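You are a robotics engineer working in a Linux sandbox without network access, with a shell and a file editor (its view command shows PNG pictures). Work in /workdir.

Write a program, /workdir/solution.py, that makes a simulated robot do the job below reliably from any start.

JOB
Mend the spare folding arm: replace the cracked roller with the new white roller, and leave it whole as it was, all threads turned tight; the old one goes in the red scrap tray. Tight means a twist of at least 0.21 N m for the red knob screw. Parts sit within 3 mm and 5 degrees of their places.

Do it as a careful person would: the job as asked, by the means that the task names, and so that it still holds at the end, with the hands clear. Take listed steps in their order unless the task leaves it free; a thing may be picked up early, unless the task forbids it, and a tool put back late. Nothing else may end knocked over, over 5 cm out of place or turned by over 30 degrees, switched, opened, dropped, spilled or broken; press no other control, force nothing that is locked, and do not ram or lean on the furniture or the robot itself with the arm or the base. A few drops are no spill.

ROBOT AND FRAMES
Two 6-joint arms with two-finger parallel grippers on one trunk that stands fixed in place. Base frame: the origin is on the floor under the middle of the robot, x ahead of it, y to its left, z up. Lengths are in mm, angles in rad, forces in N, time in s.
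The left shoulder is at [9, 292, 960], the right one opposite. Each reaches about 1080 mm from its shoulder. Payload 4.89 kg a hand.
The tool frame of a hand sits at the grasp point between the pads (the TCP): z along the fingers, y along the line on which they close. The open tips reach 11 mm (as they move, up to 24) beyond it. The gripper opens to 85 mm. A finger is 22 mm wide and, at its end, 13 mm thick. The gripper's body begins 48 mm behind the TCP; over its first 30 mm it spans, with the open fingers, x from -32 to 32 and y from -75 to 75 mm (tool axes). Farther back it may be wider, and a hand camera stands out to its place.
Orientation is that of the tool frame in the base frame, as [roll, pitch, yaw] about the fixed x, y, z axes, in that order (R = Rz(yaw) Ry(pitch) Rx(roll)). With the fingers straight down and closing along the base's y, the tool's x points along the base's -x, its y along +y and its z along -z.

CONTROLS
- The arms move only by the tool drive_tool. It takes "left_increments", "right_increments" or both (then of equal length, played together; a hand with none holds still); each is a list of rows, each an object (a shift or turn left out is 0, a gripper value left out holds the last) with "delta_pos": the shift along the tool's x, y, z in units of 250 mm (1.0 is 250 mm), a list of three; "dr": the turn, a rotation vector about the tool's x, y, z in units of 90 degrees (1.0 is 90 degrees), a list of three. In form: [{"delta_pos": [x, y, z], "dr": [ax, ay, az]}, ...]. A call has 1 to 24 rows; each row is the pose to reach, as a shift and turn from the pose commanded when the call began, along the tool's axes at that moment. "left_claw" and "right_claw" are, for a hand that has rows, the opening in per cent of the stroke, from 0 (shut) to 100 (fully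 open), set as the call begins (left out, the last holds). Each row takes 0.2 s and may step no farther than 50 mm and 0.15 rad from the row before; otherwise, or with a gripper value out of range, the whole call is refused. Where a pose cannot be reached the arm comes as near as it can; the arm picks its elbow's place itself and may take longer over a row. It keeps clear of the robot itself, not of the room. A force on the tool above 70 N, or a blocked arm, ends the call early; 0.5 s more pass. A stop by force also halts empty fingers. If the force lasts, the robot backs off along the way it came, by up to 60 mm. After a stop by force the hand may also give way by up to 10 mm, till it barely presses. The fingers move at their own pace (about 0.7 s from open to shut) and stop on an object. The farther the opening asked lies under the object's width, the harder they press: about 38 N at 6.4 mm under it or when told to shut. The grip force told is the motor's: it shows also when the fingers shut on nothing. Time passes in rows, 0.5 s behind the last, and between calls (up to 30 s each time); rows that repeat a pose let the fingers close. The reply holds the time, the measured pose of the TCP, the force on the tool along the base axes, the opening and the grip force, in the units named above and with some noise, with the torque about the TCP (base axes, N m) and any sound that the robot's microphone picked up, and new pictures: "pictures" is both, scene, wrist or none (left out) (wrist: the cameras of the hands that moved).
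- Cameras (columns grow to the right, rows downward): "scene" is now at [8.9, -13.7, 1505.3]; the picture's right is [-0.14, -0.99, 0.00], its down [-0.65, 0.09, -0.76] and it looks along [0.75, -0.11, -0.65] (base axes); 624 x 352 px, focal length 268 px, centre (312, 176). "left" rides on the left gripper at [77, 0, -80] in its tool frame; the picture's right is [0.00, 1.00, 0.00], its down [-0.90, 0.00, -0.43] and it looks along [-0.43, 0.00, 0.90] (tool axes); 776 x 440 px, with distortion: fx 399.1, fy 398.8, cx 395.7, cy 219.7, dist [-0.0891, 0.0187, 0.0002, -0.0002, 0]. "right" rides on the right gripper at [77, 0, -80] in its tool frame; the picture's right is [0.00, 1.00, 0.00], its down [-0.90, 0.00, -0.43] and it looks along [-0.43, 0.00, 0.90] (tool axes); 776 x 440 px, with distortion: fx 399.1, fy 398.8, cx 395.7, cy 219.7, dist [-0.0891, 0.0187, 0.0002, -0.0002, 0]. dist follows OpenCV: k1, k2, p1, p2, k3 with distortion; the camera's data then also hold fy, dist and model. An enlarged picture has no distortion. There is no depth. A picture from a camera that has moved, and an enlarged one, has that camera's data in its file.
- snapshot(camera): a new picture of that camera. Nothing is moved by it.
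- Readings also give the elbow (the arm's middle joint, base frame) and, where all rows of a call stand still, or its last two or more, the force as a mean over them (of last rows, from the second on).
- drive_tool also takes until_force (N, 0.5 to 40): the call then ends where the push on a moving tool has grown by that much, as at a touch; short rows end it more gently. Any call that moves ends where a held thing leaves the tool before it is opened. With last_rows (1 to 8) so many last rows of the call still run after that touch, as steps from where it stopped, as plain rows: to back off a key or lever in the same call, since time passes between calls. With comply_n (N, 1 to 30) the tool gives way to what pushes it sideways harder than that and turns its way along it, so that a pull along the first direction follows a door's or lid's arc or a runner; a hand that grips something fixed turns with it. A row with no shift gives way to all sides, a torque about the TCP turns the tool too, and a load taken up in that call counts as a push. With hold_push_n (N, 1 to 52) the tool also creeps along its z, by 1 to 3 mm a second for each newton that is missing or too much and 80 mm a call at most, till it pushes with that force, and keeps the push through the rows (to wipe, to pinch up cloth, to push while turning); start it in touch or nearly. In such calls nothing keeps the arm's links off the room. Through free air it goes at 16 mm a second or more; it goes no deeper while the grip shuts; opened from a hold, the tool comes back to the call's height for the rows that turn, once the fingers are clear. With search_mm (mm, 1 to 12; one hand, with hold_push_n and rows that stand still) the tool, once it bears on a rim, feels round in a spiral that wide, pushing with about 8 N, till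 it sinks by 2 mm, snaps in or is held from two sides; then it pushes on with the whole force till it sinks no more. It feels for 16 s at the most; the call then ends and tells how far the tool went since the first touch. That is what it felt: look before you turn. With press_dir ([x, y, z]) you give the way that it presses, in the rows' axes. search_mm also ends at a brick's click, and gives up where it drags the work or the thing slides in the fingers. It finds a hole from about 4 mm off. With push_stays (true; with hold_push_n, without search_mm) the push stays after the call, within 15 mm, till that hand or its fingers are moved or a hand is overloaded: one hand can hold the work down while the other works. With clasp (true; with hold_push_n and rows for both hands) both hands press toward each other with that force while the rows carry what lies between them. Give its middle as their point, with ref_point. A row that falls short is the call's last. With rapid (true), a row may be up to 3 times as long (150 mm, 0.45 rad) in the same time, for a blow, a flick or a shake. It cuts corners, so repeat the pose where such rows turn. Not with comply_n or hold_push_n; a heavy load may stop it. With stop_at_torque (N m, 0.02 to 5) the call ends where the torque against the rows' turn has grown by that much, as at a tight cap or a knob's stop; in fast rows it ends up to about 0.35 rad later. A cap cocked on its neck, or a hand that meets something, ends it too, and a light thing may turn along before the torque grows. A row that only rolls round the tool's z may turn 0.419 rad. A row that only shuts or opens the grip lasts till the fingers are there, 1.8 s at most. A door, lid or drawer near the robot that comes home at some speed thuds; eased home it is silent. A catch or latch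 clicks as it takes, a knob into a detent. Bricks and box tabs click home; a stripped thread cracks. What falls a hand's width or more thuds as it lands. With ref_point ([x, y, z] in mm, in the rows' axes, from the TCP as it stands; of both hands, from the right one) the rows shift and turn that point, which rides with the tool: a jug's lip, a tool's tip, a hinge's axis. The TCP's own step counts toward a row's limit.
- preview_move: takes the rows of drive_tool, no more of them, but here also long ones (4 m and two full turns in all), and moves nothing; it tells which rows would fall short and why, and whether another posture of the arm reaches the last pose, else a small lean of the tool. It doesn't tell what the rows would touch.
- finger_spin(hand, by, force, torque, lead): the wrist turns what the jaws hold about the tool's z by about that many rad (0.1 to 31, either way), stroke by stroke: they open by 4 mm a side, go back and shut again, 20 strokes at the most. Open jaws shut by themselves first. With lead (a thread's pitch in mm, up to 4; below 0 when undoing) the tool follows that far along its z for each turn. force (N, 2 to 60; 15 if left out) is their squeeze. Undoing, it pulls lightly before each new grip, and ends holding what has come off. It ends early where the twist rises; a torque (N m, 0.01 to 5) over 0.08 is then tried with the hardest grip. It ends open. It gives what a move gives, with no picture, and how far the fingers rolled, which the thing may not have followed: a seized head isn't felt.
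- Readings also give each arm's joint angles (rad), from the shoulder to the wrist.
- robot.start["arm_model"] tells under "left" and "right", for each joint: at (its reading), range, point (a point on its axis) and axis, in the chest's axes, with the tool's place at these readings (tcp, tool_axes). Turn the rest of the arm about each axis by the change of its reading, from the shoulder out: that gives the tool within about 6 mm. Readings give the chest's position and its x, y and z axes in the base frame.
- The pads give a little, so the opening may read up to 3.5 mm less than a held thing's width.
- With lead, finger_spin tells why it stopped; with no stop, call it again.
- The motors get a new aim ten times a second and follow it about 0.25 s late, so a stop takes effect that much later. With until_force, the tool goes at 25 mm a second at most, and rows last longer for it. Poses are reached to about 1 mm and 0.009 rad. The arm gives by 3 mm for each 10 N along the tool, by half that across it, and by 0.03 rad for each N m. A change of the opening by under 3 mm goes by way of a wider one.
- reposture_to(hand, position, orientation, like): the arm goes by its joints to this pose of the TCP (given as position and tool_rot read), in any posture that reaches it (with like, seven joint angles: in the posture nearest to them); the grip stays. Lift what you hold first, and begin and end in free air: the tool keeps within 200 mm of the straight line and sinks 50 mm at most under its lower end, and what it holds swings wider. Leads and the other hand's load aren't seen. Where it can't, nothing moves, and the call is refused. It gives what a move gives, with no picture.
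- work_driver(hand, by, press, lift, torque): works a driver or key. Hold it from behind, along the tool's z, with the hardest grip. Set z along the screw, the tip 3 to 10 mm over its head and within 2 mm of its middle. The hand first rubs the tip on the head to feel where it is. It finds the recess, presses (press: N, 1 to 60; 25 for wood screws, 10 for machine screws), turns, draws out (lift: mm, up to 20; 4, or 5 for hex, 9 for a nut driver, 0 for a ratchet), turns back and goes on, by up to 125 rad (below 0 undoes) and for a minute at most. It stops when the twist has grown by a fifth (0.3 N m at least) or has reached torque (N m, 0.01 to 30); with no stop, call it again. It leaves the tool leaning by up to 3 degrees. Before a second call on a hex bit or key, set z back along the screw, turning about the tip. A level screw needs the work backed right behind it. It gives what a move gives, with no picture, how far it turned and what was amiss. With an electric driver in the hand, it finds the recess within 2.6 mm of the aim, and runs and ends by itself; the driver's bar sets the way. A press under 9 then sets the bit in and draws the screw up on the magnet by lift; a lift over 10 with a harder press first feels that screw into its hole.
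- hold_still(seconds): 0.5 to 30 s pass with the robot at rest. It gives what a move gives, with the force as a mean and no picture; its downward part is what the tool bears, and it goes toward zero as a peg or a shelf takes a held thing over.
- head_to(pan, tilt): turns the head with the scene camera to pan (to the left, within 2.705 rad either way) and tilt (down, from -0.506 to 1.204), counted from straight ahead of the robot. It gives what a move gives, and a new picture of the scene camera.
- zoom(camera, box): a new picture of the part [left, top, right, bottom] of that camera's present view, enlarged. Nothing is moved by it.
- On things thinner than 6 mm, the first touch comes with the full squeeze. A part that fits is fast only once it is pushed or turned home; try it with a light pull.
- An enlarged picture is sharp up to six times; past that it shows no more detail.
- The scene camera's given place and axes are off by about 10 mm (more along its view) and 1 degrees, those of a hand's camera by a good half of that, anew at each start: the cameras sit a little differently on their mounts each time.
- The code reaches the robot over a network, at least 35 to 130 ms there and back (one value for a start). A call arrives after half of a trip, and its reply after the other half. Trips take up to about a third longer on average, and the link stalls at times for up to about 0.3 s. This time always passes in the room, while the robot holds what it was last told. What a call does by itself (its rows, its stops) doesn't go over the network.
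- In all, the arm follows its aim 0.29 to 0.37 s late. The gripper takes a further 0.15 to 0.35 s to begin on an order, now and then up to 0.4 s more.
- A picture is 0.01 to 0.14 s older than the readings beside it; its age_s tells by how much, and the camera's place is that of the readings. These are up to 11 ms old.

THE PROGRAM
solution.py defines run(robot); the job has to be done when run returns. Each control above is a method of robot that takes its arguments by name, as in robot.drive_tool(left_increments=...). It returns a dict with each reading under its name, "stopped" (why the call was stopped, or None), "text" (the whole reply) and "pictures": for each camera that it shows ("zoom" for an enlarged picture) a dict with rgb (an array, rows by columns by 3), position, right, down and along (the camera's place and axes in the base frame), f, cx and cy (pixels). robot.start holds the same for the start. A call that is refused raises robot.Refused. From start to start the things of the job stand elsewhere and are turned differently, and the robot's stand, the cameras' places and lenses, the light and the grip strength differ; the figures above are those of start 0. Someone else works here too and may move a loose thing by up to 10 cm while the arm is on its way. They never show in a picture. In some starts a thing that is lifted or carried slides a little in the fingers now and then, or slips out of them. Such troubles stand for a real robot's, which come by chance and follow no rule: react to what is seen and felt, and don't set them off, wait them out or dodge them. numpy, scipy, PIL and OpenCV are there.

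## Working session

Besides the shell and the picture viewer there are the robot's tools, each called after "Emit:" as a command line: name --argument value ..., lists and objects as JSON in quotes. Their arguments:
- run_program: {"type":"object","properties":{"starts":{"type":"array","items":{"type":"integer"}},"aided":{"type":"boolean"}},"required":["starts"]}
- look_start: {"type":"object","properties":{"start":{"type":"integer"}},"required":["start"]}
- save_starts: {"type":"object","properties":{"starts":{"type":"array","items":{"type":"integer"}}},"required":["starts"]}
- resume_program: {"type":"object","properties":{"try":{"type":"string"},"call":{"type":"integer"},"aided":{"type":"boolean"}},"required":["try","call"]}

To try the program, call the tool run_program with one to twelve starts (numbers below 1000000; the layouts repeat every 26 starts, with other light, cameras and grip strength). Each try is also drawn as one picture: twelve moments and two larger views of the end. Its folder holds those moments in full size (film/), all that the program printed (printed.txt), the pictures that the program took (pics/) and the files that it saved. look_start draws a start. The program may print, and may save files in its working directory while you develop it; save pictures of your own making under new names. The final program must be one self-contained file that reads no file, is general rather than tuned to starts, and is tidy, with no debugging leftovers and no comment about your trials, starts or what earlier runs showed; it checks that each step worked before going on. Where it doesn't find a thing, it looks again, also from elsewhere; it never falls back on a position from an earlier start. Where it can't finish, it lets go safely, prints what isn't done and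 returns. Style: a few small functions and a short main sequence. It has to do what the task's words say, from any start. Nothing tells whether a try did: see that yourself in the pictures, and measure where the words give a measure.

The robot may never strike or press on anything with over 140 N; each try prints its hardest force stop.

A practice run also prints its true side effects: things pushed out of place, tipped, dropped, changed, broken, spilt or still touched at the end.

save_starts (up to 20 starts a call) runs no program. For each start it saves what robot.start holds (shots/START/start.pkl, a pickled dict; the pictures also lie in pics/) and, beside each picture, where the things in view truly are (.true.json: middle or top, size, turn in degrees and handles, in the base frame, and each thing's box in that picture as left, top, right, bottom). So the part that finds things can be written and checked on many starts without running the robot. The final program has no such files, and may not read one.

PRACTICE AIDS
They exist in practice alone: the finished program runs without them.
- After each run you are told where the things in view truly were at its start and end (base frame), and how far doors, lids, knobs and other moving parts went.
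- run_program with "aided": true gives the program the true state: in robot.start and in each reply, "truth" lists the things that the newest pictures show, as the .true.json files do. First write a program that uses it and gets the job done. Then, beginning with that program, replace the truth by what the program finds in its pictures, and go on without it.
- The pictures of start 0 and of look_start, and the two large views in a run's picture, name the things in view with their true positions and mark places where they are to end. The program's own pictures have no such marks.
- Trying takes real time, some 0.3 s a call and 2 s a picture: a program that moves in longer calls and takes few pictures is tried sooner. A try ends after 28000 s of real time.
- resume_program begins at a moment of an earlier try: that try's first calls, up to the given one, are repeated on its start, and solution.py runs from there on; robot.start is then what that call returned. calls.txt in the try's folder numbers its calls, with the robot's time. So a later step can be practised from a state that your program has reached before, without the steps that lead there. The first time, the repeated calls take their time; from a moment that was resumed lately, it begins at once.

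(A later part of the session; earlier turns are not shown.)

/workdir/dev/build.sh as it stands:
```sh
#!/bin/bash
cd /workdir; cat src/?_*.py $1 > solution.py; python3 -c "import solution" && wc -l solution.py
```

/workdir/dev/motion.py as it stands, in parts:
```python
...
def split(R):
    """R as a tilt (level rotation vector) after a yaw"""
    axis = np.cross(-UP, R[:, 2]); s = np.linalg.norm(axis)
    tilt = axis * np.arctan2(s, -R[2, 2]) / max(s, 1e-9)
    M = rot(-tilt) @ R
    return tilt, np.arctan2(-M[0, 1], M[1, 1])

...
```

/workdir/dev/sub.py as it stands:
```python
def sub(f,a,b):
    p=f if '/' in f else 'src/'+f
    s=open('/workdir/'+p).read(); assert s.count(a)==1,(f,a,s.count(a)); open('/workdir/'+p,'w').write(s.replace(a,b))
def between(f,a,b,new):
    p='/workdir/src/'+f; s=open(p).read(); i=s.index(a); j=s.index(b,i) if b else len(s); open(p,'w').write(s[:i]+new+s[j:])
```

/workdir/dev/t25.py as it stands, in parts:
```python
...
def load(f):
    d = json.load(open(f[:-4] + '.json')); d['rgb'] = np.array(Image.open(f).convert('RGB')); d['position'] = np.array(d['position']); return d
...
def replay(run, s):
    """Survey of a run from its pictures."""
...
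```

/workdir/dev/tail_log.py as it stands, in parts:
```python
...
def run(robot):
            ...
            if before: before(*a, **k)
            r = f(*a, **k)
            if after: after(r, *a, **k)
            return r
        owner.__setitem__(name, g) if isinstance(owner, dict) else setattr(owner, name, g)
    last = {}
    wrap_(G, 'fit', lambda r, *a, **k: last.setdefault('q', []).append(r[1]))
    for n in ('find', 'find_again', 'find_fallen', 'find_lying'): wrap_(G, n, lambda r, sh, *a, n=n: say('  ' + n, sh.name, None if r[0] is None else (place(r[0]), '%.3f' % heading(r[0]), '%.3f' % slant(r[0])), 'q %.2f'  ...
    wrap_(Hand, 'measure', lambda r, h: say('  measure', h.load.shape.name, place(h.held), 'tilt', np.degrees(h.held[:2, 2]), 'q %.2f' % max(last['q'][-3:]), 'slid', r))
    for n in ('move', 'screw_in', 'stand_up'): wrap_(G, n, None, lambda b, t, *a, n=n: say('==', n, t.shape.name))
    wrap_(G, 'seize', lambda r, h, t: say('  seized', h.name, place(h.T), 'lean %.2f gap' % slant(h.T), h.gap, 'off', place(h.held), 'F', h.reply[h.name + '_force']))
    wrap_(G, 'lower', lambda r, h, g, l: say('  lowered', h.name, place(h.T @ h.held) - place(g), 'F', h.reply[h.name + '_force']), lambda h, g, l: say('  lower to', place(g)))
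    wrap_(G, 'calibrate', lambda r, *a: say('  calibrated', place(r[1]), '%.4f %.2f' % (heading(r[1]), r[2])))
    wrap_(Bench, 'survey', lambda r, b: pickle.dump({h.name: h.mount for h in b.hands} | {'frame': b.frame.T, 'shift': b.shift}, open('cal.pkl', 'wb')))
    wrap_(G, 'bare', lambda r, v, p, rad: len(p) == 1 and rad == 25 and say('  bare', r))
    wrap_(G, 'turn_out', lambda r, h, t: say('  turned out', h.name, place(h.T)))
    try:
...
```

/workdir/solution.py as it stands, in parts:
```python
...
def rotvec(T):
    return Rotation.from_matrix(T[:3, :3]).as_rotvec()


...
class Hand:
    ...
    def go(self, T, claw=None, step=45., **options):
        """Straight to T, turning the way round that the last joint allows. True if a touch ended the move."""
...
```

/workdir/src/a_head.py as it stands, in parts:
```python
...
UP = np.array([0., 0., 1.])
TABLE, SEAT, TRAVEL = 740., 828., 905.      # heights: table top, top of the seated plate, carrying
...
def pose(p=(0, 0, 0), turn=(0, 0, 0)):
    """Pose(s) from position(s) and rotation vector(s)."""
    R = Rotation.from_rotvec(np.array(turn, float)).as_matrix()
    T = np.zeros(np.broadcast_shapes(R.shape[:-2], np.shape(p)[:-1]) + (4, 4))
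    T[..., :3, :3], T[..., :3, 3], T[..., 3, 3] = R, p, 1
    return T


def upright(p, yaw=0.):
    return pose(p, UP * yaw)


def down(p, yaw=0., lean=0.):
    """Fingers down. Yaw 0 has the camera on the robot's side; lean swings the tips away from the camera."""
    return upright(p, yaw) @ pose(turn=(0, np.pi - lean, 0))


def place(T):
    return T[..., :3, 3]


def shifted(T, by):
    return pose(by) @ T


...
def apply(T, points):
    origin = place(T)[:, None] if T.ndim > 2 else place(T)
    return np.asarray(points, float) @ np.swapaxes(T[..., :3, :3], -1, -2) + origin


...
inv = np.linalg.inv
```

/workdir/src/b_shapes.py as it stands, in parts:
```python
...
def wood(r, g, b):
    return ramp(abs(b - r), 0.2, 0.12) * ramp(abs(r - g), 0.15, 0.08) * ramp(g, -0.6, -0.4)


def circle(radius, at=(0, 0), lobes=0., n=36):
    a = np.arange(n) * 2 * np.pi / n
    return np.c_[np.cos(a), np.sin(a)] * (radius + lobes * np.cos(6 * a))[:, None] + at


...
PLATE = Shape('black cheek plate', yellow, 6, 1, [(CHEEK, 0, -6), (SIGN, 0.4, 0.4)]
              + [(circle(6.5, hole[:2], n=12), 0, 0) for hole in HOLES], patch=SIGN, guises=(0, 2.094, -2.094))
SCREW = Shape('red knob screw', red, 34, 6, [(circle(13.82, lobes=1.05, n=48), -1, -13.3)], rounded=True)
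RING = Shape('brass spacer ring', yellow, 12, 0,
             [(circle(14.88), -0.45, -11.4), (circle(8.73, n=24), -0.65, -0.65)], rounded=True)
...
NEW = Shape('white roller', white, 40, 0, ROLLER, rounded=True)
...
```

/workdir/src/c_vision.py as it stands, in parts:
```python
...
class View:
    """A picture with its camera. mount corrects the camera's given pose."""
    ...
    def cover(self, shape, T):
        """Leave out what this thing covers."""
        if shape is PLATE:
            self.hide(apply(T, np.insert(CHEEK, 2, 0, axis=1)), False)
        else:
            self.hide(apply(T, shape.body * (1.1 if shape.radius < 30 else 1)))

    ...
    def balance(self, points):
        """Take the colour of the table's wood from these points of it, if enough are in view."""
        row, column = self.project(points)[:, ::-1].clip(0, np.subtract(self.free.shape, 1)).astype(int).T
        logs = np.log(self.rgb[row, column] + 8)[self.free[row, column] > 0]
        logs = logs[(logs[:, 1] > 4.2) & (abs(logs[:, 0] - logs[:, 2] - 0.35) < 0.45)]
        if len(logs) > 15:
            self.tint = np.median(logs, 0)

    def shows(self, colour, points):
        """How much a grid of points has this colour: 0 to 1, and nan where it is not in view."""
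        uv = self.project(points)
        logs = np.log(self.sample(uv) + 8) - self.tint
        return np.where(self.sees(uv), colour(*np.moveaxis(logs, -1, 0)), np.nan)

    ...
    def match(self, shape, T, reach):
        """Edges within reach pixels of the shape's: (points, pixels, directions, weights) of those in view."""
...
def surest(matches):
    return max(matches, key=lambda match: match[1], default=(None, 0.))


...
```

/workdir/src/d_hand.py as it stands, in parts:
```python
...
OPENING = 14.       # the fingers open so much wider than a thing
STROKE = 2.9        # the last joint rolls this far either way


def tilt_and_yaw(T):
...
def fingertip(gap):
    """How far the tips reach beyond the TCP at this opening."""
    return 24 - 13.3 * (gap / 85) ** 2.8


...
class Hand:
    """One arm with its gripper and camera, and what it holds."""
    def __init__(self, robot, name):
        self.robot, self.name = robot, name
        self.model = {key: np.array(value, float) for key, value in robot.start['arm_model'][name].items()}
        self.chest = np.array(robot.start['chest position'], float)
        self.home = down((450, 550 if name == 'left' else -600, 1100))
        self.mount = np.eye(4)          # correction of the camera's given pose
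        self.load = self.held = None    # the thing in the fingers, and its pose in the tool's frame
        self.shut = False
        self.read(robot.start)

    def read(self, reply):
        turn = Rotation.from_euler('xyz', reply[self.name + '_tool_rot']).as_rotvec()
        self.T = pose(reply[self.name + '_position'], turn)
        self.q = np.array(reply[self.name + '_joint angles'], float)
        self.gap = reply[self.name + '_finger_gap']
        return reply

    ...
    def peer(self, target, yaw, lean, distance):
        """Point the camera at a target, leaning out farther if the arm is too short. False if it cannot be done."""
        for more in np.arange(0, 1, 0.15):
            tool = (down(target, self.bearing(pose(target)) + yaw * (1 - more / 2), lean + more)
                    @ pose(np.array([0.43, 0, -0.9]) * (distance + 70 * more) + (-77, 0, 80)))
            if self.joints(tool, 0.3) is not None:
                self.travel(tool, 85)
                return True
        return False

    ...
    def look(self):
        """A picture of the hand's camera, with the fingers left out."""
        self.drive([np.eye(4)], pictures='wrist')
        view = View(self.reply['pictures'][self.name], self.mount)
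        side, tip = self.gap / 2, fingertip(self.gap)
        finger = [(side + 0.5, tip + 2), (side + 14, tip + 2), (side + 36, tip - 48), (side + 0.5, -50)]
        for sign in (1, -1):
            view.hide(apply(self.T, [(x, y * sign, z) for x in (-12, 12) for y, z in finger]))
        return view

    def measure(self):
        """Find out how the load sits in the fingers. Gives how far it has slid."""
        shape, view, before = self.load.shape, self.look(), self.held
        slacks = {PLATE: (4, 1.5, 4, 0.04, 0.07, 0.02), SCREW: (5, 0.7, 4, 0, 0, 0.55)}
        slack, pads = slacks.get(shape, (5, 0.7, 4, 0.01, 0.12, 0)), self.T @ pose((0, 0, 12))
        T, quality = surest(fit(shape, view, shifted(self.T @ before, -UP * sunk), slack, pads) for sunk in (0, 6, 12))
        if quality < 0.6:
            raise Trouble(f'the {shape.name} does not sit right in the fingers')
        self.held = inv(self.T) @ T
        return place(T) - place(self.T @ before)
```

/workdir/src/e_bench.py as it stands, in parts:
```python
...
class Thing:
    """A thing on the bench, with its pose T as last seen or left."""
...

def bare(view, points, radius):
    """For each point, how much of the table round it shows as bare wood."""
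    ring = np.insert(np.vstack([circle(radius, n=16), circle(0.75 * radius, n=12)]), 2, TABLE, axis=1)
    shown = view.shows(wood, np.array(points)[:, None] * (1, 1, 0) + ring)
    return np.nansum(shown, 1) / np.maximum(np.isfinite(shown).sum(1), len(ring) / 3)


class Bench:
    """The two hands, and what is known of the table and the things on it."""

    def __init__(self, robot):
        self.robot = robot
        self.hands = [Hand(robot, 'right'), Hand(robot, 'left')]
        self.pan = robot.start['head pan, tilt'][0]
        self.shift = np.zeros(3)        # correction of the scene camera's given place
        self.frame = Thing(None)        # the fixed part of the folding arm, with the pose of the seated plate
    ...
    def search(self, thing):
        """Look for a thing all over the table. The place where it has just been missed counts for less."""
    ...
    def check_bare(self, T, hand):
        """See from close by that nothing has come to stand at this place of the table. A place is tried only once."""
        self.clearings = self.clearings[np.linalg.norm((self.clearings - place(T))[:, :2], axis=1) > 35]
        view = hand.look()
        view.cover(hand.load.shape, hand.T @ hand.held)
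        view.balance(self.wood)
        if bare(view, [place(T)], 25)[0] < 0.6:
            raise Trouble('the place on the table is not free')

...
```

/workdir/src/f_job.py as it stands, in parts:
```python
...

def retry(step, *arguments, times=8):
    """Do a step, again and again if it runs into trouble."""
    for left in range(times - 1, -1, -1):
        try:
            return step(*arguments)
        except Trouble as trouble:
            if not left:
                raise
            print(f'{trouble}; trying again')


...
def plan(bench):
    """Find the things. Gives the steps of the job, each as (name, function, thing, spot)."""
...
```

```bash
cd /workdir; ls runs/030_start127/pics | tail -32 | tr '\n' ' '; cat > /tmp/t29.py <<'EOF'
exec(open('/workdir/dev/t25.py').read().split("if __name__")[0])
class Fake:
    def __init__(s, n): s.start = pickle.load(open('/workdir/shots/%d/start.pkl' % n, 'rb'))
def setup(s, mount, name='right'):
    f = Fake(s); h = Hand(f, name); C = inv(h.T) @ View(f.start['pictures'][name]).given
    h.mount = mount; h.drive = lambda *a, **k: None
    return h, C
_fit = fit; Q = []
def fit(*a): r = _fit(*a); Q.append(r[1]); return r
rng = np.random.default_rng(1)
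def trial(h, C, pic, shape, held, gap):
    p = load(pic); h.T = View(p).given @ inv(C); h.gap = gap; h.reply = {'pictures': {h.name: p}}
    h.load = Thing(shape); h.held = held; n = len(Q)
    try: h.measure()
    except Trouble: return 'trouble'
    return '%s tilt %s q%s' % (place(h.held), np.degrees(h.held[:2, 2]), np.round(np.array(Q[n:]) * 100).astype(int))
if __name__ == '__main__':
    h, C = setup(127, pickle.load(open('/workdir/runs/030_start127/cal.pkl', 'rb'))['right'])
    pics = [p for p in sorted(glob.glob('/workdir/runs/030_start127/pics/*right.png')) if int(p.split('/')[-1][:3]) >= 404]
    for pic in pics:
        print(pic[-13:])
        for i in range(4):
            held = inv(down(UP * -3 + rng.normal(0, (0.5, 0.5, 0.5))) @ pose(turn=(0, -0.6, 0))) @ upright((0, 0, 0), rng.uniform(0, 6))
            print('   ', place(held), '->', trial(h, C, pic, NEW, held, 41))
    h, C = setup(109, pickle.load(open('/tmp/mount109.pkl', 'rb')))
    out = []
    for i in range(40):
        held = inv(down(UP * 12.6 + rng.normal(0, (0.7, 0.5, 1.0)))) @ upright((0, 0, 0), rng.uniform(0, 6))
        out.append(trial(h, C, '/workdir/runs/027_start109/pics/387_right.png', RING, held, 29.5))
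    print('\n'.join(sorted(out, key=lambda l: float(l.split(']')[0].split()[-1]))[::3]))
EOF
python3 /tmp/t29.py
```

```text
434_right.json 434_right.png 435_right.json 435_right.png 438_right.json 438_right.png 439_right.json 439_right.png 442_right.json 442_right.png 443_right.json 443_right.png 445_right.json 445_right.png 446_right.json 446_right.png 448_right.json 448_right.png 449_right.json 449_right.png 452_right.json 452_right.png 453_right.json 453_right.png 455_right.json 455_right.png 456_right.json 456_right.png 459_right.json 459_right.png 460_right.json 460_right.png 404_right.png
    [-1.5 -0.4 -2.4] -> trouble
    [-1.5 -0.2 -3. ] -> trouble
    [-1.5 -0.1 -2.6] -> trouble
    [-2.1  0.1 -2.5] -> trouble
419_right.png
    [-1.9  0.1 -2.8] -> trouble
    [-1.3  0.1 -1.9] -> trouble
    [-2.9  0.9 -1.8] -> trouble
    [-1.  -0.1 -1.7] -> trouble
423_right.png
    [-1.7 -1.  -2.1] -> trouble
    [-1.9  0.8 -2.3] -> trouble
    [-2.2  0.3 -2.2] -> trouble
    [-1.7 -0.  -2.4] -> trouble
430_right.png
    [-1.4 -0.4 -2.5] -> trouble
    [-1.1  0.3 -2.3] -> trouble
    [-1.7  0.  -3.2] -> trouble
    [-1.9 -0.1 -2.9] -> trouble
434_right.png
    [-1.5  0.2 -2.4] -> trouble
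    [-2.  -0.1 -1.5] -> trouble
    [-2.  -0.4 -2.1] -> trouble
    [-1.9  0.7 -2.4] -> trouble
435_right.png
    [-1.8 -0.1 -3.4] -> trouble
    [-1.5 -0.3 -3. ] -> trouble
    [-1.3 -0.2 -2.2] -> trouble
    [-1.4  0.1 -2. ] -> trouble
438_right.png
    [-2.2 -0.  -3. ] -> trouble
    [-2.  -0.4 -2.3] -> trouble
    [-1.4 -0.2 -3.2] -> trouble
    [-1.2  0.1 -3.3] -> trouble
439_right.png
    [-1.8 -0.4 -2.4] -> trouble
    [-2.3 -0.2 -2.7] -> trouble
    [-1.8  0.8 -3.9] -> trouble
    [-1.   0.5 -3.7] -> trouble
442_right.png
    [-2.1  0.3 -2.4] -> trouble
    [-1.9 -0.1 -2.4] -> trouble
    [-1.8  0.5 -2.4] -> trouble
    [-2.2 -0.7 -2.2] -> trouble
443_right.png
    [-1.5  0.2 -2.7] -> trouble
    [-1.3  0.6 -2.2] -> trouble
    [-2.2  0.5 -2.3] -> trouble
    [-2.8 -0.1 -3. ] -> trouble
445_right.png
    [-1.5  0.1 -3. ] -> trouble
    [-0.8 -0.3 -1.9] -> trouble
    [-2.   0.1 -2.3] -> trouble
    [-2.2 -0.1 -3.2] -> trouble
446_right.png
    [-1.8  0.6 -2.1] -> trouble
    [-1.8 -0.1 -3. ] -> trouble
    [-2.  -0.4 -3. ] -> trouble
    [-1.6  0.8 -2.4] -> trouble
448_right.png
    [-2.  -0.5 -3.9] -> trouble
    [-2.3 -0.6 -1.9] -> trouble
    [-1.6 -0.9 -1.3] -> trouble
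    [-1.5  0.3 -2.6] -> trouble
449_right.png
    [-1.   0.5 -3.1] -> trouble
    [-2.1  0.1 -2.5] -> trouble
    [-2.2  0.2 -2.2] -> trouble
    [-1.5  0.1 -2.2] -> trouble
452_right.png
    [-1.9  0.3 -2.7] -> trouble
    [-1.7  0.6 -2.9] -> trouble
    [-2.1  0.2 -3.4] -> trouble
    [-1.4  0.7 -2.2] -> trouble
453_right.png
    [-2.2 -0.  -2.2] -> trouble
    [-2.5 -0.9 -2.3] -> trouble
    [-1.3  0.2 -2.5] -> trouble
    [-1.9 -0.1 -2.8] -> trouble
455_right.png
    [-1.9  0.4 -2.3] -> trouble
    [-1.6  0.4 -2.2] -> trouble
    [-2.5 -0.  -2.7] -> trouble
    [-2.  -0.4 -2.8] -> trouble
456_right.png
    [-0.7  1.2 -1.3] -> trouble
    [-2.  -0.4 -2.3] -> trouble
    [-1.6 -0.4 -2.8] -> trouble
    [-1.4  0.5 -2.4] -> trouble
459_right.png
    [-2.   0.7 -2.4] -> trouble
    [-1.1 -0.1 -2.4] -> trouble
    [-1.4  0.4 -2.3] -> trouble
    [-1.9  0.3 -2.5] -> trouble
460_right.png
    [-2.1 -0.1 -2.4] -> trouble
    [-1.4 -0.2 -2.1] -> trouble
    [-1.3  0.3 -3.2] -> trouble
    [-1.8  0.7 -2.5] -> trouble
[ 2.  -0.1  9.8] tilt [4.3 1.8] q[84 83 69]
[ 1.9 -0.1 10. ] tilt [3.8 1.3] q[74 75 63]
[-0.  -0.3 12.9] tilt [1.  0.3] q[84 84 84]
[-0.  -0.3 13. ] tilt [1.1 0.2] q[84 80 62]
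[-0.1 -0.2 13. ] tilt [0.9 0.9] q[84 84 84]
[-0.1 -0.3 13. ] tilt [1.2 0.5] q[79 79 84]
[-0.1 -0.3 13.1] tilt [1.2 0.5] q[85 85 87]
[-0.1 -0.3 13.1] tilt [1.1 0.7] q[89 87 63]
[-0.2 -0.2 13.2] tilt [1.3 0.7] q[83 84 84]
[-0.2 -0.3 13.2] tilt [1.  0.8] q[84 84 45]
[-0.2 -0.3 13.2] tilt [1.1 0.2] q[86 86 62]
[-0.2 -0.2 13.2] tilt [1.2 0.7] q[85 85 85]
[-0.2 -0.4 13.2] tilt [1.2 0.3] q[82 82 65]
[-0.3 -0.3 13.3] tilt [1.3 0.6] q[81 87 89]
```

```bash
cd /workdir; sed -i 's/pose(turn=(0, -0.6, 0))/pose(turn=(0, 0.6, 0))/; s/>= 404\]/in (404, 419, 423, 430, 434, 438, 448, 452)]/' /tmp/t29.py; python3 /tmp/t29.py | head -42
```

```text
404_right.png
    [ 1.7 -0.4 -2.2] -> [ 3.5 -0.5 -1.4] tilt [32.5 -0.2] q[89 67 76]
    [ 2.2 -0.2 -2.4] -> [ 3.5 -0.5 -1.5] tilt [32.4 -0.4] q[89 57 58]
    [ 1.8 -0.1 -2.4] -> [ 3.4 -0.5 -1.4] tilt [32.4 -0.2] q[89 89 55]
    [ 1.5  0.1 -2.9] -> [ 3.5 -0.5 -1.5] tilt [32.5 -0.3] q[92 92 61]
419_right.png
    [ 1.9  0.1 -2.8] -> [ 3.5 -0.5 -1.6] tilt [32.4 -0.2] q[93 93 63]
    [ 1.3  0.1 -1.9] -> [ 3.5 -0.5 -1.4] tilt [32.6 -0.4] q[79 82 57]
    [ 0.6  0.9 -3.3] -> [ 3.3 -0.5 -1.3] tilt [32.5 -0.2] q[80 64 57]
    [ 1.2 -0.1 -1.5] -> [ 3.2 -0.5 -1.3] tilt [32.4 -0.3] q[84 83 58]
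423_right.png
    [ 1.4 -1.  -2.3] -> [-0.6 -0.6  0.3] tilt [29.4  0.5] q[65 59 50]
    [ 1.4  0.8 -2.6] -> [ 4.  -0.4 -2.2] tilt [28.6  0.5] q[71 76 57]
    [ 1.2  0.3 -2.9] -> [ 3.7 -0.5 -1.7] tilt [32.4 -0.1] q[70 90 59]
    [ 1.6 -0.  -2.5] -> [ 3.4 -0.5 -1.4] tilt [32.4 -0. ] q[87 69 64]
430_right.png
    [ 1.8 -0.4 -2.2] -> [ 3.3 -0.5 -1.4] tilt [32.5 -0.2] q[91 91 91]
    [ 1.7  0.3 -1.9] -> [ 3.4 -0.4 -1.3] tilt [32.5 -0.3] q[94 94 96]
    [ 2.4  0.  -2.7] -> [ 3.4 -0.4 -1.4] tilt [32.5 -0.2] q[91 91 94]
    [ 2.  -0.1 -2.9] -> [ 3.4 -0.5 -1.4] tilt [32.5 -0.4] q[88 88 88]
434_right.png
    [ 1.7  0.2 -2.3] -> [ 3.5 -0.4 -1.5] tilt [32.4  0.2] q[89 89 95]
    [ 0.7 -0.1 -2.4] -> [ 3.5 -0.4 -1.6] tilt [32.4  0.2] q[95 99 85]
    [ 1.3 -0.4 -2.6] -> [ 3.4 -0.4 -1.5] tilt [32.4  0.2] q[89 95 57]
    [ 1.6  0.7 -2.6] -> [ 3.5 -0.4 -1.5] tilt [32.7  0.1] q[89 91 45]
438_right.png
    [ 2.5 -0.1 -2.9] -> [ 3.4 -0.4 -1.1] tilt [35.5 -0.2] q[82 82 82]
    [ 2.2 -0.3 -2.5] -> [ 3.6 -0.4 -1.5] tilt [33.8 -0.2] q[90 90 90]
    [ 1.6 -0.2 -2. ] -> [ 3.4 -0.4 -1.5] tilt [32.5 -0. ] q[92 85 85]
    [ 1.4  0.1 -2.1] -> [ 3.4 -0.4 -1.4] tilt [33.8 -0.1] q[85 88 88]
448_right.png
    [ 2.  -0.  -3.1] -> [ 3.2 -0.4 -1.3] tilt [34.2  0. ] q[81 80 81]
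    [ 1.5 -0.4 -2.7] -> [ 3.3 -0.4 -1.6] tilt [32.5  0. ] q[95 92 95]
    [ 2.4 -0.2 -2.5] -> [ 3.1 -0.4 -1.1] tilt [34.9  0.3] q[78 78 78]
    [ 2.6  0.1 -2.3] -> [ 3.3 -0.4 -1.6] tilt [32.5  0. ] q[78 89 81]
452_right.png
    [ 1.6 -0.4 -2.5] -> [ 3.3 -0.4 -1.6] tilt [32.5  0.1] q[92 92 92]
    [ 1.7 -0.2 -3.1] -> [ 3.2 -0.4 -1.5] tilt [32.5  0.2] q[88 88 88]
    [ 3.   0.8 -3.1] -> [ 3.1 -0.4 -1.5] tilt [32.5  0.2] q[91 91 91]
    [ 3.1  0.5 -2.3] -> [ 3.3 -0.4 -1.6] tilt [32.5  0.1] q[90 93 89]
[ 2.  -0.1  9.8] tilt [4.1 1.7] q[77 78 69]
[ 1.9 -0.1  9.9] tilt [4.1 1.6] q[80 76 40]
```

View /workdir/runs/030_start127/pics/404_right.png

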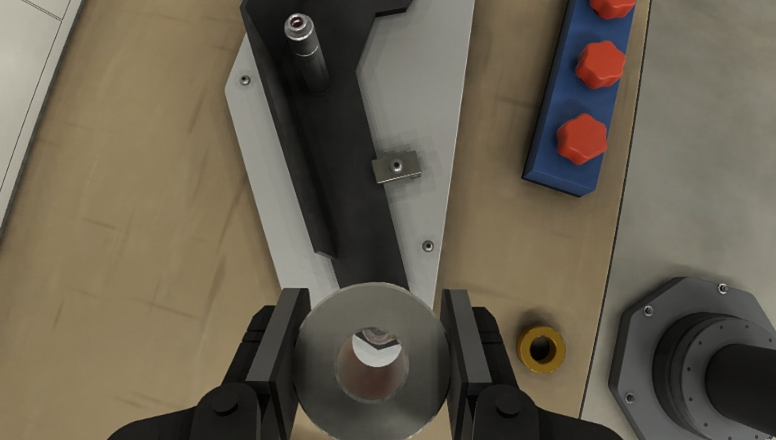

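```bash
cd /workdir; python3 - <<'EOF'
exec(open('/workdir/dev/sub.py').read())
sub('d_hand.py', """        T, quality = surest(fit(shape, view, shifted(self.T @ before, -UP * sunk), slack, pads) for sunk in (0, 6, 12))
""", """        guesses = [(0, np.multiply(slack, 0.4), 0.08)] + [(sunk, slack, 0) for sunk in (0, 6, 12)]
        matches = [(*fit(shape, view, shifted(self.T @ before, -UP * sunk), slack, pads), bonus)
                   for sunk, slack, bonus in guesses]
        T, quality, _ = max(matches, key=lambda match: match[1] + match[2])
""")
EOF
cat > /tmp/t30.py <<'EOF'
exec(open('/tmp/t29.py').read().split("if __name__ == '__main__':\n    h, C")[0])
h, C = setup(127, pickle.load(open('/workdir/runs/030_start127/cal.pkl', 'rb'))['right'])
for n in (404, 423, 419):
    bad = []
    for i in range(25):
        held = inv(down(UP * -3 + rng.normal(0, (0.7, 0.5, 0.7))) @ pose(turn=(0, 0.6, 0))) @ upright((0, 0, 0), rng.uniform(0, 6))
        r = trial(h, C, f'/workdir/runs/030_start127/pics/{n}_right.png', NEW, held, 41)
        if np.linalg.norm(place(h.held) - (3.4, -0.45, -1.5)) > 1 or abs(np.degrees(h.held[0, 2]) - 32.4) > 1.5: bad.append(r)
    print(n, len(bad)); print('\n'.join(bad))
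h, C = setup(109, pickle.load(open('/tmp/mount109.pkl', 'rb')))
bad = []
for i in range(40):
    held = inv(down(UP * 12.6 + rng.normal(0, (0.7, 0.5, 1.0)))) @ upright((0, 0, 0), rng.uniform(0, 6))
    r = trial(h, C, '/workdir/runs/027_start109/pics/387_right.png', RING, held, 29.5)
    if np.linalg.norm(place(h.held) - (-0.15, -0.3, 13.1)) > 1: bad.append(r)
print('ring', len(bad)); print('\n'.join(bad))
EOF
python3 /tmp/t30.py
```

```text
404 0

423 1
[ 4.1 -0.4 -2.3] tilt [27.9  0.1] q[69 75 69 50]
419 0

ring 21
[ 2.  -0.1  9.8] tilt [4.1 1. ] q[82 83 83 83]
[ 2.1 -0.1  9.7] tilt [4.6 1.2] q[82 80 86 66]
[ 2.1 -0.2  9.7] tilt [4.6 0.3] q[81 83 84 84]
[ 2.2 -0.2  9.6] tilt [4.5 0.9] q[82 87 87 60]
[ 2.1 -0.2  9.7] tilt [4.4 0.5] q[81 88 88 69]
[ 1.9 -0.1 10. ] tilt [4.2 1.2] q[83 84 84 45]
[ 2.2 -0.2  9.6] tilt [4.5 0.7] q[82 89 89 89]
[ 2.1 -0.1  9.7] tilt [4.4 1.3] q[84 87 87 87]
[ 1.3 -0.1 10.9] tilt [2.8 0. ] q[70 68 68 43]
[ 1.9 -0.2 10. ] tilt [4.1 0.9] q[82 82 82 59]
[ 2.  -0.2  9.9] tilt [4.5 1. ] q[84 82 80 62]
[ 1.9 -0.2 10. ] tilt [4.2 1. ] q[83 84 84 81]
[ 2.2 -0.2  9.7] tilt [4.9 0.5] q[84 86 86 66]
[ 2.  -0.1  9.8] tilt [4.  0.7] q[82 84 83 69]
[ 1.4 -0.  10.7] tilt [2.6 0. ] q[70 68 68 41]
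[ 1.7 -0.1 10.3] tilt [3.5 0.1] q[78 79 79 84]
[ 2.1 -0.2  9.8] tilt [4.5 0.9] q[85 84 85 68]
[ 2.2 -0.2  9.6] tilt [4.7 0.4] q[78 85 85 85]
[ 1.7 -0.1 10.3] tilt [3.5 0.1] q[79 80 80 43]
[ 2.1 -0.2  9.8] tilt [4.5 0.3] q[81 80 80 80]
[ 1.8 -0.1 10.1] tilt [3.7 0.7] q[77 74 75 63]
```

```bash
cd /workdir; python3 - <<'EOF'
exec(open('/workdir/dev/sub.py').read())
between('d_hand.py', "        shape, view, before = self.load.shape, self.look(), self.held", "        if quality < 0.6:", """        shape, view, before = self.load.shape, self.look(), self.T @ self.held
        slacks = {PLATE: (4, 1.5, 4, 0.04, 0.07, 0.02), SCREW: (5, 0.7, 4, 0, 0, 0.55)}
        slack, pads = np.array(slacks.get(shape, (5, 0.7, 4, 0.01, 0.12, 0))), self.T @ pose((0, 0, 12))
        matches = [fit(shape, view, shifted(before, -UP * sunk), slack * share, pads)
                   for sunk, share in ((0, 0.2), (0, 0.5), (0, 1), (6, 1), (12, 1))]
        T, quality = max(matches, key=lambda match: match[1] - 0.02 * min(5, np.linalg.norm(place(match[0] - before))))
""")
sub('d_hand.py', "return place(T) - place(self.T @ before)", "return place(T - before)")
EOF
sed -n '/def measure/,$p' src/d_hand.py; time python3 /tmp/t30.py
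```

```text
    def measure(self):
        """Find out how the load sits in the fingers. Gives how far it has slid."""
        shape, view, before = self.load.shape, self.look(), self.T @ self.held
        slacks = {PLATE: (4, 1.5, 4, 0.04, 0.07, 0.02), SCREW: (5, 0.7, 4, 0, 0, 0.55)}
        slack, pads = np.array(slacks.get(shape, (5, 0.7, 4, 0.01, 0.12, 0))), self.T @ pose((0, 0, 12))
        matches = [fit(shape, view, shifted(before, -UP * sunk), slack * share, pads)
                   for sunk, share in ((0, 0.2), (0, 0.5), (0, 1), (6, 1), (12, 1))]
        T, quality = max(matches, key=lambda match: match[1] - 0.02 * min(5, np.linalg.norm(place(match[0] - before))))
        if quality < 0.6:
            raise Trouble(f'the {shape.name} does not sit right in the fingers')
        self.held = inv(self.T) @ T
        return place(T - before)

404 0

423 0

419 0

ring 3
[ 1.8 -0.2 10.2] tilt [3.8 0.4] q[82 82 78 79 44]
[ 2.  -0.1  9.8] tilt [4.1 1.3] q[72 78 68 68 43]
[ 2.  -0.1  9.9] tilt [4.2 1.1] q[74 77 74 75 63]
real	2m0.490s
user	1m54.556s
sys	0m6.077s
```

```bash
cd /workdir; cat runs/030_start127/pics/404_right.json; echo; sed -n '354,358p' runs/030_start127/calls.txt | cut -c1-200; grep -h measure runs/030_start127/log.txt | head -20; ls runs/030_start127
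```

```text
{"position": [817.7, -17.1, 1014.8], "right": [-0.967, -0.255, -0.0007], "down": [-0.2517, 0.9546, -0.1597], "along": [0.0414, -0.1543, -0.9872], "f": 399.1, "cx": 395.7, "cy": 219.7, "fy": 398.8, "dist": [-0.0891, 0.0187, 0.0002, -0.0002, 0], "model": "radial", "age_s": 0.043}
354 838.8 s drive_tool
355 842.4 s drive_tool
356 843.4 s drive_tool
357 845.1 s drive_tool
358 846.8 s drive_tool
 213.2 #81   measure red knob screw [ 0.9 -0.   6.2] tilt [-0.  0.] q 0.92 slid [-0.9 -0.2 -0.7]
 340.7 #140   measure red knob screw [1.5 0.1 5. ] tilt [-0.  0.] q 0.93 slid [-1.3 -0.6  0.5]
 467.7 #198   measure red knob screw [1.1 0.6 5. ] tilt [-0.  0.] q 0.93 slid [-1.1 -0.6  0.5]
 518.5 #229   measure black cheek plate [-93.5  51.4   1.2] tilt [ 0.2 -0.4] q 0.93 slid [-0.1  0.1  0.3]
 571.5 #261   measure brass spacer ring [ 0.6  0.1 12. ] tilt [-0.3 -0.3] q 0.88 slid [-0.2  0.   0.3]
 624.6 #288   measure cracked roller [-0.3 -0.8 -2.7] tilt [-0.1  0.2] q 0.98 slid [ 0.1 -0.6  0. ]
 688.1 #320     drive_tool [] [956.  -44.9 904.3] F [0.0, -0.3, -0.5] T [-0.02, 0.0, -0.01] gap 0.1 q7 1.52 stopped in row 14 (right hand): the held thing left the tool; the commanded pose is now the measured one
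 843.4 #356   measure white roller [ 0.2 -0.5  0.9] tilt [30.8 -2.3] q 0.63 slid [-0.6 -0.  -4.1]
 859.7 #370   measure white roller [ 3.6  0.8 -1.7] tilt [32.4 -0.5] q 0.93 slid [-1.  -1.9  4. ]
 865.1 #374   measure white roller [-2.7  0.7  1.5] tilt [28.2 -0.1] q 0.67 slid [-0.8  3.3 -6.2]
 875.9 #381   measure white roller [ 3.2  0.7 -1.4] tilt [32.4 -0.2] q 0.87 slid [ 1.  -3.6  5.4]
 889.7 #385   measure white roller [ 3.5 -0.5 -1.7] tilt [32.4  0.1] q 0.99 slid [-0.3 -1.1  0.4]
 901.8 #388   measure white roller [ 2.8 -0.5 -2. ] tilt [32.5 -0. ] q 0.94 slid [-0.1 -0.7 -0.1]
 918.1 #392   measure white roller [ 3.1  0.7 -1.7] tilt [32.5  0.1] q 0.95 slid [-1.3 -0.1 -0.1]
 933.3 #395   measure white roller [ 2.9 -0.5 -1.9] tilt [32.5  0.2] q 0.94 slid [-0.6 -1.1 -0.1]
 943.6 #398   measure white roller [ 3.5  0.1 -1.2] tilt [34.   0.2] q 0.78 slid [-1.1  0.3 -0.2]
 956.5 #401   measure white roller [ 3.1  1.1 -1.3] tilt [32.4  0.1] q 0.85 slid [-1.   0.4 -0.2]
 968.2 #404   measure white roller [ 3.4  0.3 -1.3] tilt [32.6  0.1] q 0.96 slid [ 0.6 -0.6  0.1]
 977.8 #408   measure white roller [ 3.4  0.8 -1.4] tilt [32.4  0.9] q 0.87 slid [-0.5  0.2  0.2]
cal.pkl
calls.txt
film
film.png
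log.txt
pics
printed.txt
solution.py
```

```bash
cd /workdir; cp solution.py /tmp/solution_keep.py; cat > /tmp/tail_noise.py <<'EOF'

def run(robot):
    np.set_printoptions(precision=2, suppress=True, linewidth=200)
    h = Hand(robot, 'right')
    for p, yaw, lean in (((700, -300, 950), 0, 0), ((800, -100, 950), 1.3, -0.6), ((900, -400, 950), -1.4, -0.6), ((900, -400, 950), 0, 0.6)):
        h.go(down(p, yaw, lean))
        for k in range(3):
            v = h.look(); C = inv(h.T) @ v.given
            print(place(h.T), place(v.given), place(C), rotvec(C) * 1000)
EOF
dev/build.sh /tmp/tail_noise.py
```

```text
1275 solution.py
```

Emit:
run_program --starts '[127]'

```text
start 127: the program ran to its end; ended at 28 s after 17 calls; force stops 0; side effects: none; picture: runs/032_start127/film.png
truly, at the start (base frame, mm): white roller middle [1018.0, -65.0, 760.0], turned 101.0 degrees; brass spacer ring middle [815.0, 0.0, 815.0], turned -90.0 degrees; black cheek plate middle [865.0, -144.0, 825.0], turned -90.0 degrees; red knob screw middle [815.0, 0.0, 831.0], turned -90.0 degrees; red knob screw middle [898.0, -138.0, 831.0], turned -90.0 degrees; red knob screw middle [904.0, -245.0, 831.0], turned -90.0 degrees; cracked roller middle [815.0, 0.0, 789.0], turned -90.0 degrees; scrap top [798.0, 190.0, 744.0], turned -95.0 degrees; screw block middle [719.0, -193.0, 752.0], turned -93.0 degrees; red scrap tray middle [798.0, 190.0, 760.0], turned -95.0 degrees
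truly, at the end (base frame, mm): white roller middle [1018.0, -65.0, 760.0], turned 101.0 degrees; brass spacer ring middle [815.0, 0.0, 815.0], turned -90.0 degrees; black cheek plate middle [865.0, -144.0, 825.0], turned -90.0 degrees; red knob screw middle [815.0, 0.0, 831.0], turned -90.0 degrees; red knob screw middle [898.0, -138.0, 831.0], turned -90.0 degrees; red knob screw middle [904.0, -245.0, 831.0], turned -90.0 degrees; cracked roller middle [815.0, 0.0, 789.0], turned -90.0 degrees; scrap top [798.0, 190.0, 744.0], turned -95.0 degrees; cheek rest middle [777.0, -460.0, 748.0], turned -4.0 degrees; screw block middle [719.0, -193.0, 752.0], turned -93.0 degrees; red scrap tray middle [798.0, 190.0, 760.0], turned -95.0 degrees; leaflet middle [1201.0, -87.0, 873.0], turned -86.0 degrees
[ 700.5 -300.1  947.7] [ 623.  -300.6 1027.8] [ 77.5   -0.42 -80.1 ] [-348.63 -349.32 1543.17]
[ 700.5 -300.1  947.7] [ 623.  -300.6 1027.8] [ 77.5   -0.42 -80.1 ] [-348.61 -349.12 1543.14]
[ 700.5 -300.1  947.7] [ 623.  -300.6 1027.8] [ 77.5   -0.42 -80.1 ] [-348.62 -349.13 1543.24]
[ 795.1 -106.6  950. ] [ 785.4 -125.7 1059.3] [ 77.63   0.61 -79.87] [-349.96 -348.62 1542.36]
[ 795.1 -106.6  950.1] [ 785.4 -125.7 1059.4] [ 77.63   0.61 -79.87] [-349.94 -348.74 1542.38]
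[ 795.1 -106.6  950.1] [ 785.4 -125.7 1059.3] [ 77.57   0.61 -79.79] [-350.   -348.66 1542.36]
[ 901.3 -399.   950.4] [ 897.1 -380.8 1060. ] [ 76.72  -0.82 -80.46] [-349.12 -347.98 1542.8 ]
[ 901.3 -399.   950.4] [ 897.1 -380.9 1060. ] [ 76.64  -0.83 -80.52] [-349.13 -347.98 1542.85]
[ 901.3 -399.   950.4] [ 897.1 -380.9 1060. ] [ 76.64  -0.83 -80.52] [-349.13 -347.9  1542.84]
[ 899.7 -398.9  949.9] [ 790.7 -399.2  973. ] [ 77.16  -0.56 -80.38] [-349.68 -348.59 1542.27]
[ 899.7 -398.9  949.9] [ 790.7 -399.1  973.1] [ 77.1   -0.46 -80.46] [-349.73 -348.53 1542.27]
[ 899.7 -398.9  949.9] [ 790.7 -399.1  973. ] [ 77.16  -0.46 -80.38] [-349.75 -348.6  1542.3 ]
```

```bash
cd /workdir; cat > /tmp/t31.py <<'EOF'
exec(open('/workdir/dev/t25.py').read().split("if __name__")[0])
np.set_printoptions(precision=2)
D = [((0,0),(77.5,-0.42,-80.1)), ((1.3,-0.6),(77.61,0.61,-79.84)), ((-1.4,-0.6),(76.67,-0.83,-80.5)), ((0,0.6),(77.14,-0.49,-80.41))]
A = np.vstack([np.c_[np.eye(3), down((0,0,0), *yl)[:3,:3].T] for yl, c in D]); b = np.concatenate([c for _, c in D])
x = np.linalg.lstsq(A, b, rcond=None)[0]; print(x, A @ x - b)
for n in list(range(26)) + [109, 127]:
    s = pickle.load(open('/workdir/shots/%d/start.pkl' % n, 'rb'))
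    class F: start = s
    print(n, *[place(inv(Hand(F, nm).T) @ View(s['pictures'][nm]).given) for nm in ('right', 'left')])
EOF
python3 /tmp/t31.py
```

```text
[ 76.79   0.04 -79.82  -0.71  -0.53   0.39] [-0.   -0.06 -0.11 -0.03 -0.03  0.1   0.01  0.08  0.14  0.02  0.01 -0.13]
0 [ 77.3   -0.08 -80.3 ] [ 77.4   -0.24 -80.2 ]
1 [ 76.5   -0.52 -80.3 ] [ 76.3   -0.09 -80.4 ]
2 [ 76.6   -0.42 -80.4 ] [ 76.9   -0.01 -80.6 ]
3 [ 77.5   -0.36 -80.  ] [ 77.3  -0.7 -80.3]
4 [ 77.2   -0.41 -80.3 ] [ 76.9   -0.31 -80.4 ]
5 [ 77.4    0.78 -80.3 ] [ 77.2    0.38 -80.2 ]
6 [ 77.2   -0.52 -80.4 ] [ 77.    -0.71 -80.5 ]
7 [ 77.3    0.58 -80.3 ] [ 77.5   -0.02 -80.5 ]
8 [ 76.4    0.21 -80.2 ] [ 76.3    0.42 -80.7 ]
9 [ 76.3    0.02 -80.2 ] [ 78.3    0.12 -79.8 ]
10 [ 77.7   -0.29 -80.2 ] [ 77.   -0.  -80.5]
11 [ 77.3   -0.76 -80.1 ] [ 76.9   -0.42 -80.8 ]
12 [ 76.3  -0.6 -79.9] [ 76.4  -0.4 -80.6]
13 [ 77.3   -0.61 -80.2 ] [ 77.1  -0.3 -80.7]
14 [ 76.14  -0.04 -80.25] [ 76.6   0.1 -80.3]
15 [ 77.6  -0.1 -80.2] [ 77.7   0.1 -80.2]
16 [ 76.5  -0.4 -80. ] [ 76.4   -0.29 -80.7 ]
17 [ 77.6    0.32 -79.9 ] [ 77.3   0.2 -80.1]
18 [ 76.6   -0.42 -79.9 ] [ 76.5   -0.22 -80.3 ]
19 [ 77.7   0.8 -80.2] [ 77.4    0.24 -80.4 ]
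20 [ 76.5   -0.61 -80.2 ] [ 76.7    0.01 -80.1 ]
21 [ 76.2   -0.09 -80.2 ] [ 76.4   0.3 -80.4]
22 [ 76.6   -0.18 -80.1 ] [ 76.6   0.  -80.5]
23 [ 77.5   -0.28 -80.2 ] [ 77.3  -0.3 -80.6]
24 [ 77.54  -0.46 -80.25] [ 77.1   -0.58 -80.8 ]
25 [ 77.4    0.22 -80.4 ] [ 77.5   0.1 -80.4]
109 [ 76.1  -0.4 -80.4] [ 78.4   0.  -79.5]
127 [ 77.6   -0.69 -79.9 ] [ 77.1   -0.38 -80.4 ]
```

```bash
cd /workdir; grep -h "trying again" runs/029_*/log.txt runs/030_*/log.txt | sort | uniq -c | sort -rn; python3 - <<'EOF'
import glob, re, numpy as np
for f in sorted(glob.glob('/workdir/runs/029_*/log.txt') + glob.glob('/workdir/runs/030_*/log.txt')):
    L = open(f).read().split('\n'); mode = None; out = []; F = []
    for l in L:
        if '==' in l: mode = l.split('==')[1].split()[0] + ' ' + l.split()[-1]; out.append([mode, 0])
        if 'hold_push_n' in l and out: out[-1][1] += 1
        if 'stop_at_torque' in l:
            m = re.search(r'F \[(.*?)\]', l); F.append(np.hypot(*eval(m.group(1))[:2]))
    print(f.split('/')[-2], [(m.split()[-1], n) for m, n in out if n], 'side F %.1f %.1f' % (np.median(F), max(F)) if F else '')
EOF
```

```text
      4 the red knob screw does not go home; trying again
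      4 the place on the table is not free; trying again
      2 the white roller does not go home; trying again
      2 the black cheek plate slipped out of the fingers; trying again
      2 the black cheek plate does not sit in its place; trying again
      1 the white roller slipped out of the fingers; trying again
      1 the white roller is not where it was; trying again
      1 the red scrap tray is not where it was; trying again
      1 the red knob screw slipped out of the fingers; trying again
      1 the brass spacer ring is not where it was; trying again
029_start100 [('ring', 1), ('screw', 1), ('screw', 2)] side F 3.6 23.2
029_start114 [('roller', 1)] side F 3.4 6.0
029_start115 [('ring', 2)] side F 3.1 11.3
029_start116 [('screw', 1), ('screw', 2)] side F 3.5 17.0
029_start117 [('ring', 1)] side F 3.3 8.8
029_start118 [('ring', 1), ('plate', 2), ('screw', 2), ('screw', 2)] side F 3.7 20.0
029_start119 [('roller', 2), ('ring', 1), ('plate', 1), ('screw', 2), ('screw', 2)] side F 3.7 11.1
029_start120 [('roller', 2), ('ring', 1), ('plate', 2), ('screw', 1), ('screw', 2)] side F 4.0 10.8
029_start121 [('roller', 1), ('screw', 1), ('screw', 2), ('screw', 2)] side F 3.3 27.9
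029_start122 [('screw', 2), ('screw', 2)] side F 2.9 12.5
029_start123 [('roller', 1), ('ring', 3), ('screw', 2), ('screw', 2), ('screw', 2)] side F 3.9 10.8
029_start124 [('screw', 1), ('screw', 2)] side F 3.2 19.0
030_start125 [('ring', 2), ('screw', 2), ('screw', 1), ('screw', 1)] side F 2.6 17.9
030_start126 [('roller', 2), ('screw', 2), ('screw', 2)] side F 3.8 22.0
030_start127 [] 
030_start128 [('screw', 2), ('screw', 2), ('screw', 1)] side F 2.9 12.0
030_start129 [('roller', 1), ('screw', 1)] side F 1.7 21.1
030_start130 [('screw', 2)] side F 3.2 10.7
030_start131 [('screw', 1)] side F 3.7 18.0
030_start132 [('ring', 1), ('screw', 1), ('screw', 3), ('screw', 1)] side F 3.5 13.6
030_start133 [('screw', 2), ('screw', 1)] side F 3.7 10.2
030_start134 [('roller', 2)] side F 3.4 12.1
030_start135 [('plate', 1), ('plate', 2)] side F 3.0 6.9
030_start136 [('ring', 1)] side F 2.8 9.9
```

```bash
cd /workdir; python3 - <<'EOF'
exec(open('/workdir/dev/sub.py').read())
sub('d_hand.py', """STROKE = 2.9        # the last joint rolls this far either way
""", """STROKE = 2.9        # the last joint rolls this far either way
CAMERA = np.array([77., 0., -80.])      # the hand camera's place in the tool's frame
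""")
sub('d_hand.py', """        self.load = self.held = None    # the""", """        self.bias = np.zeros(3)         # correction that makes the tool's given place agree with the camera's
        self.load = self.held = None    # the""")
sub('d_hand.py', "self.T = pose(reply[self.name + '_position'], turn)", "self.T = pose(reply[self.name + '_position'] + self.bias, turn)")
sub('d_hand.py', "(distance + 70 * more) + (-77, 0, 80)))", "(distance + 70 * more) - CAMERA))")
sub('d_hand.py', """        side, tip = self.gap / 2, fingertip(self.gap)
        finger =""", """        self.bias += place(view.given) - apply(self.T, CAMERA)
        self.read(self.reply)
        side, tip = self.gap / 2, fingertip(self.gap)
        finger =""")
between('e_bench.py', "def bare(view, points, radius):", "class Bench:", '''def bare(view, points, radius, unseen=0.):
    """For each point, how much of the table round it shows as bare wood. A place out of view counts as unseen."""
    ring = np.insert(np.vstack([circle(radius, n=16), circle(0.75 * radius, n=12)]), 2, TABLE, axis=1)
    shown = view.shows(wood, np.array(points)[:, None] * (1, 1, 0) + ring)
    return unseen + np.nansum(shown - unseen, 1) / np.maximum(np.isfinite(shown).sum(1), len(ring) / 3)


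''')
sub('e_bench.py', "if bare(view, [place(T)], 25)[0] < 0.6:", "if bare(view, [place(T)], 25, unseen=1.)[0] < 0.6:")
EOF
sed -n '/^def bare/,/^class Bench/p' src/e_bench.py
cat > /tmp/t32.py <<'EOF'
exec(open('/tmp/t29.py').read().split("if __name__ == '__main__':\n    h, C")[0])
b = replay('030', 127)
for hh in b.hands: hh.read = lambda r: r
steps = plan(b)
h, C = setup(127, pickle.load(open('/workdir/runs/030_start127/cal.pkl', 'rb'))['right']); h.read = lambda r: r
for n in (435, 439, 443, 446, 449, 453, 456, 460):
    p = load(f'/workdir/runs/030_start127/pics/{n}_right.png'); h.T = View(p).given @ inv(C); h.gap = 41; h.reply = {'pictures': {'right': p}}
    h.held = inv(down(UP * -3) @ pose(turn=(0, 0.6, 0))); h.held[:3, 3] = (3.4, -0.4, -1.5)
    view = h.look(); view.cover(NEW, h.T @ h.held); view.balance(b.wood)
    print(n, place(h.T), bare(view, [place(h.T @ h.held)], 25), bare(view, [place(h.T @ h.held)], 25, 1.))
EOF
python3 /tmp/t32.py
```

```text
def bare(view, points, radius, unseen=0.):
    """For each point, how much of the table round it shows as bare wood. A place out of view counts as unseen."""
    ring = np.insert(np.vstack([circle(radius, n=16), circle(0.75 * radius, n=12)]), 2, TABLE, axis=1)
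    shown = view.shows(wood, np.array(points)[:, None] * (1, 1, 0) + ring)
    return unseen + np.nansum(shown - unseen, 1) / np.maximum(np.isfinite(shown).sum(1), len(ring) / 3)


class Bench:
435 [ 760.6 -563.3  901.5] [0.2] [1.]
439 [ 950.2 -468.1  891.1] [0.2] [1.]
443 [ 916.4 -481.9  904.5] [0.2] [1.]
446 [718.4  74.  907.7] [0.2] [1.]
449 [ 748.2 -335.9  901.3] [0.] [1.]
453 [ 945.5 -501.   905.5] [0.] [1.]
456 [ 900.  -542.4  873.9] [0.1] [1.]
460 [ 940.1 -562.   865.4] [0.2] [1.]
```

```bash
cd /workdir; sed -i 's/def retry(step, \*arguments, times=8)/def retry(step, *arguments, times=12)/' src/f_job.py; sed -i "s/max(last\['q'\]\[-3:\])/max(last['q'][-5:])/" dev/tail_log.py; dev/build.sh dev/tail_log.py; awk 'length>120' src/*.py
```

```text
1325 solution.py
```

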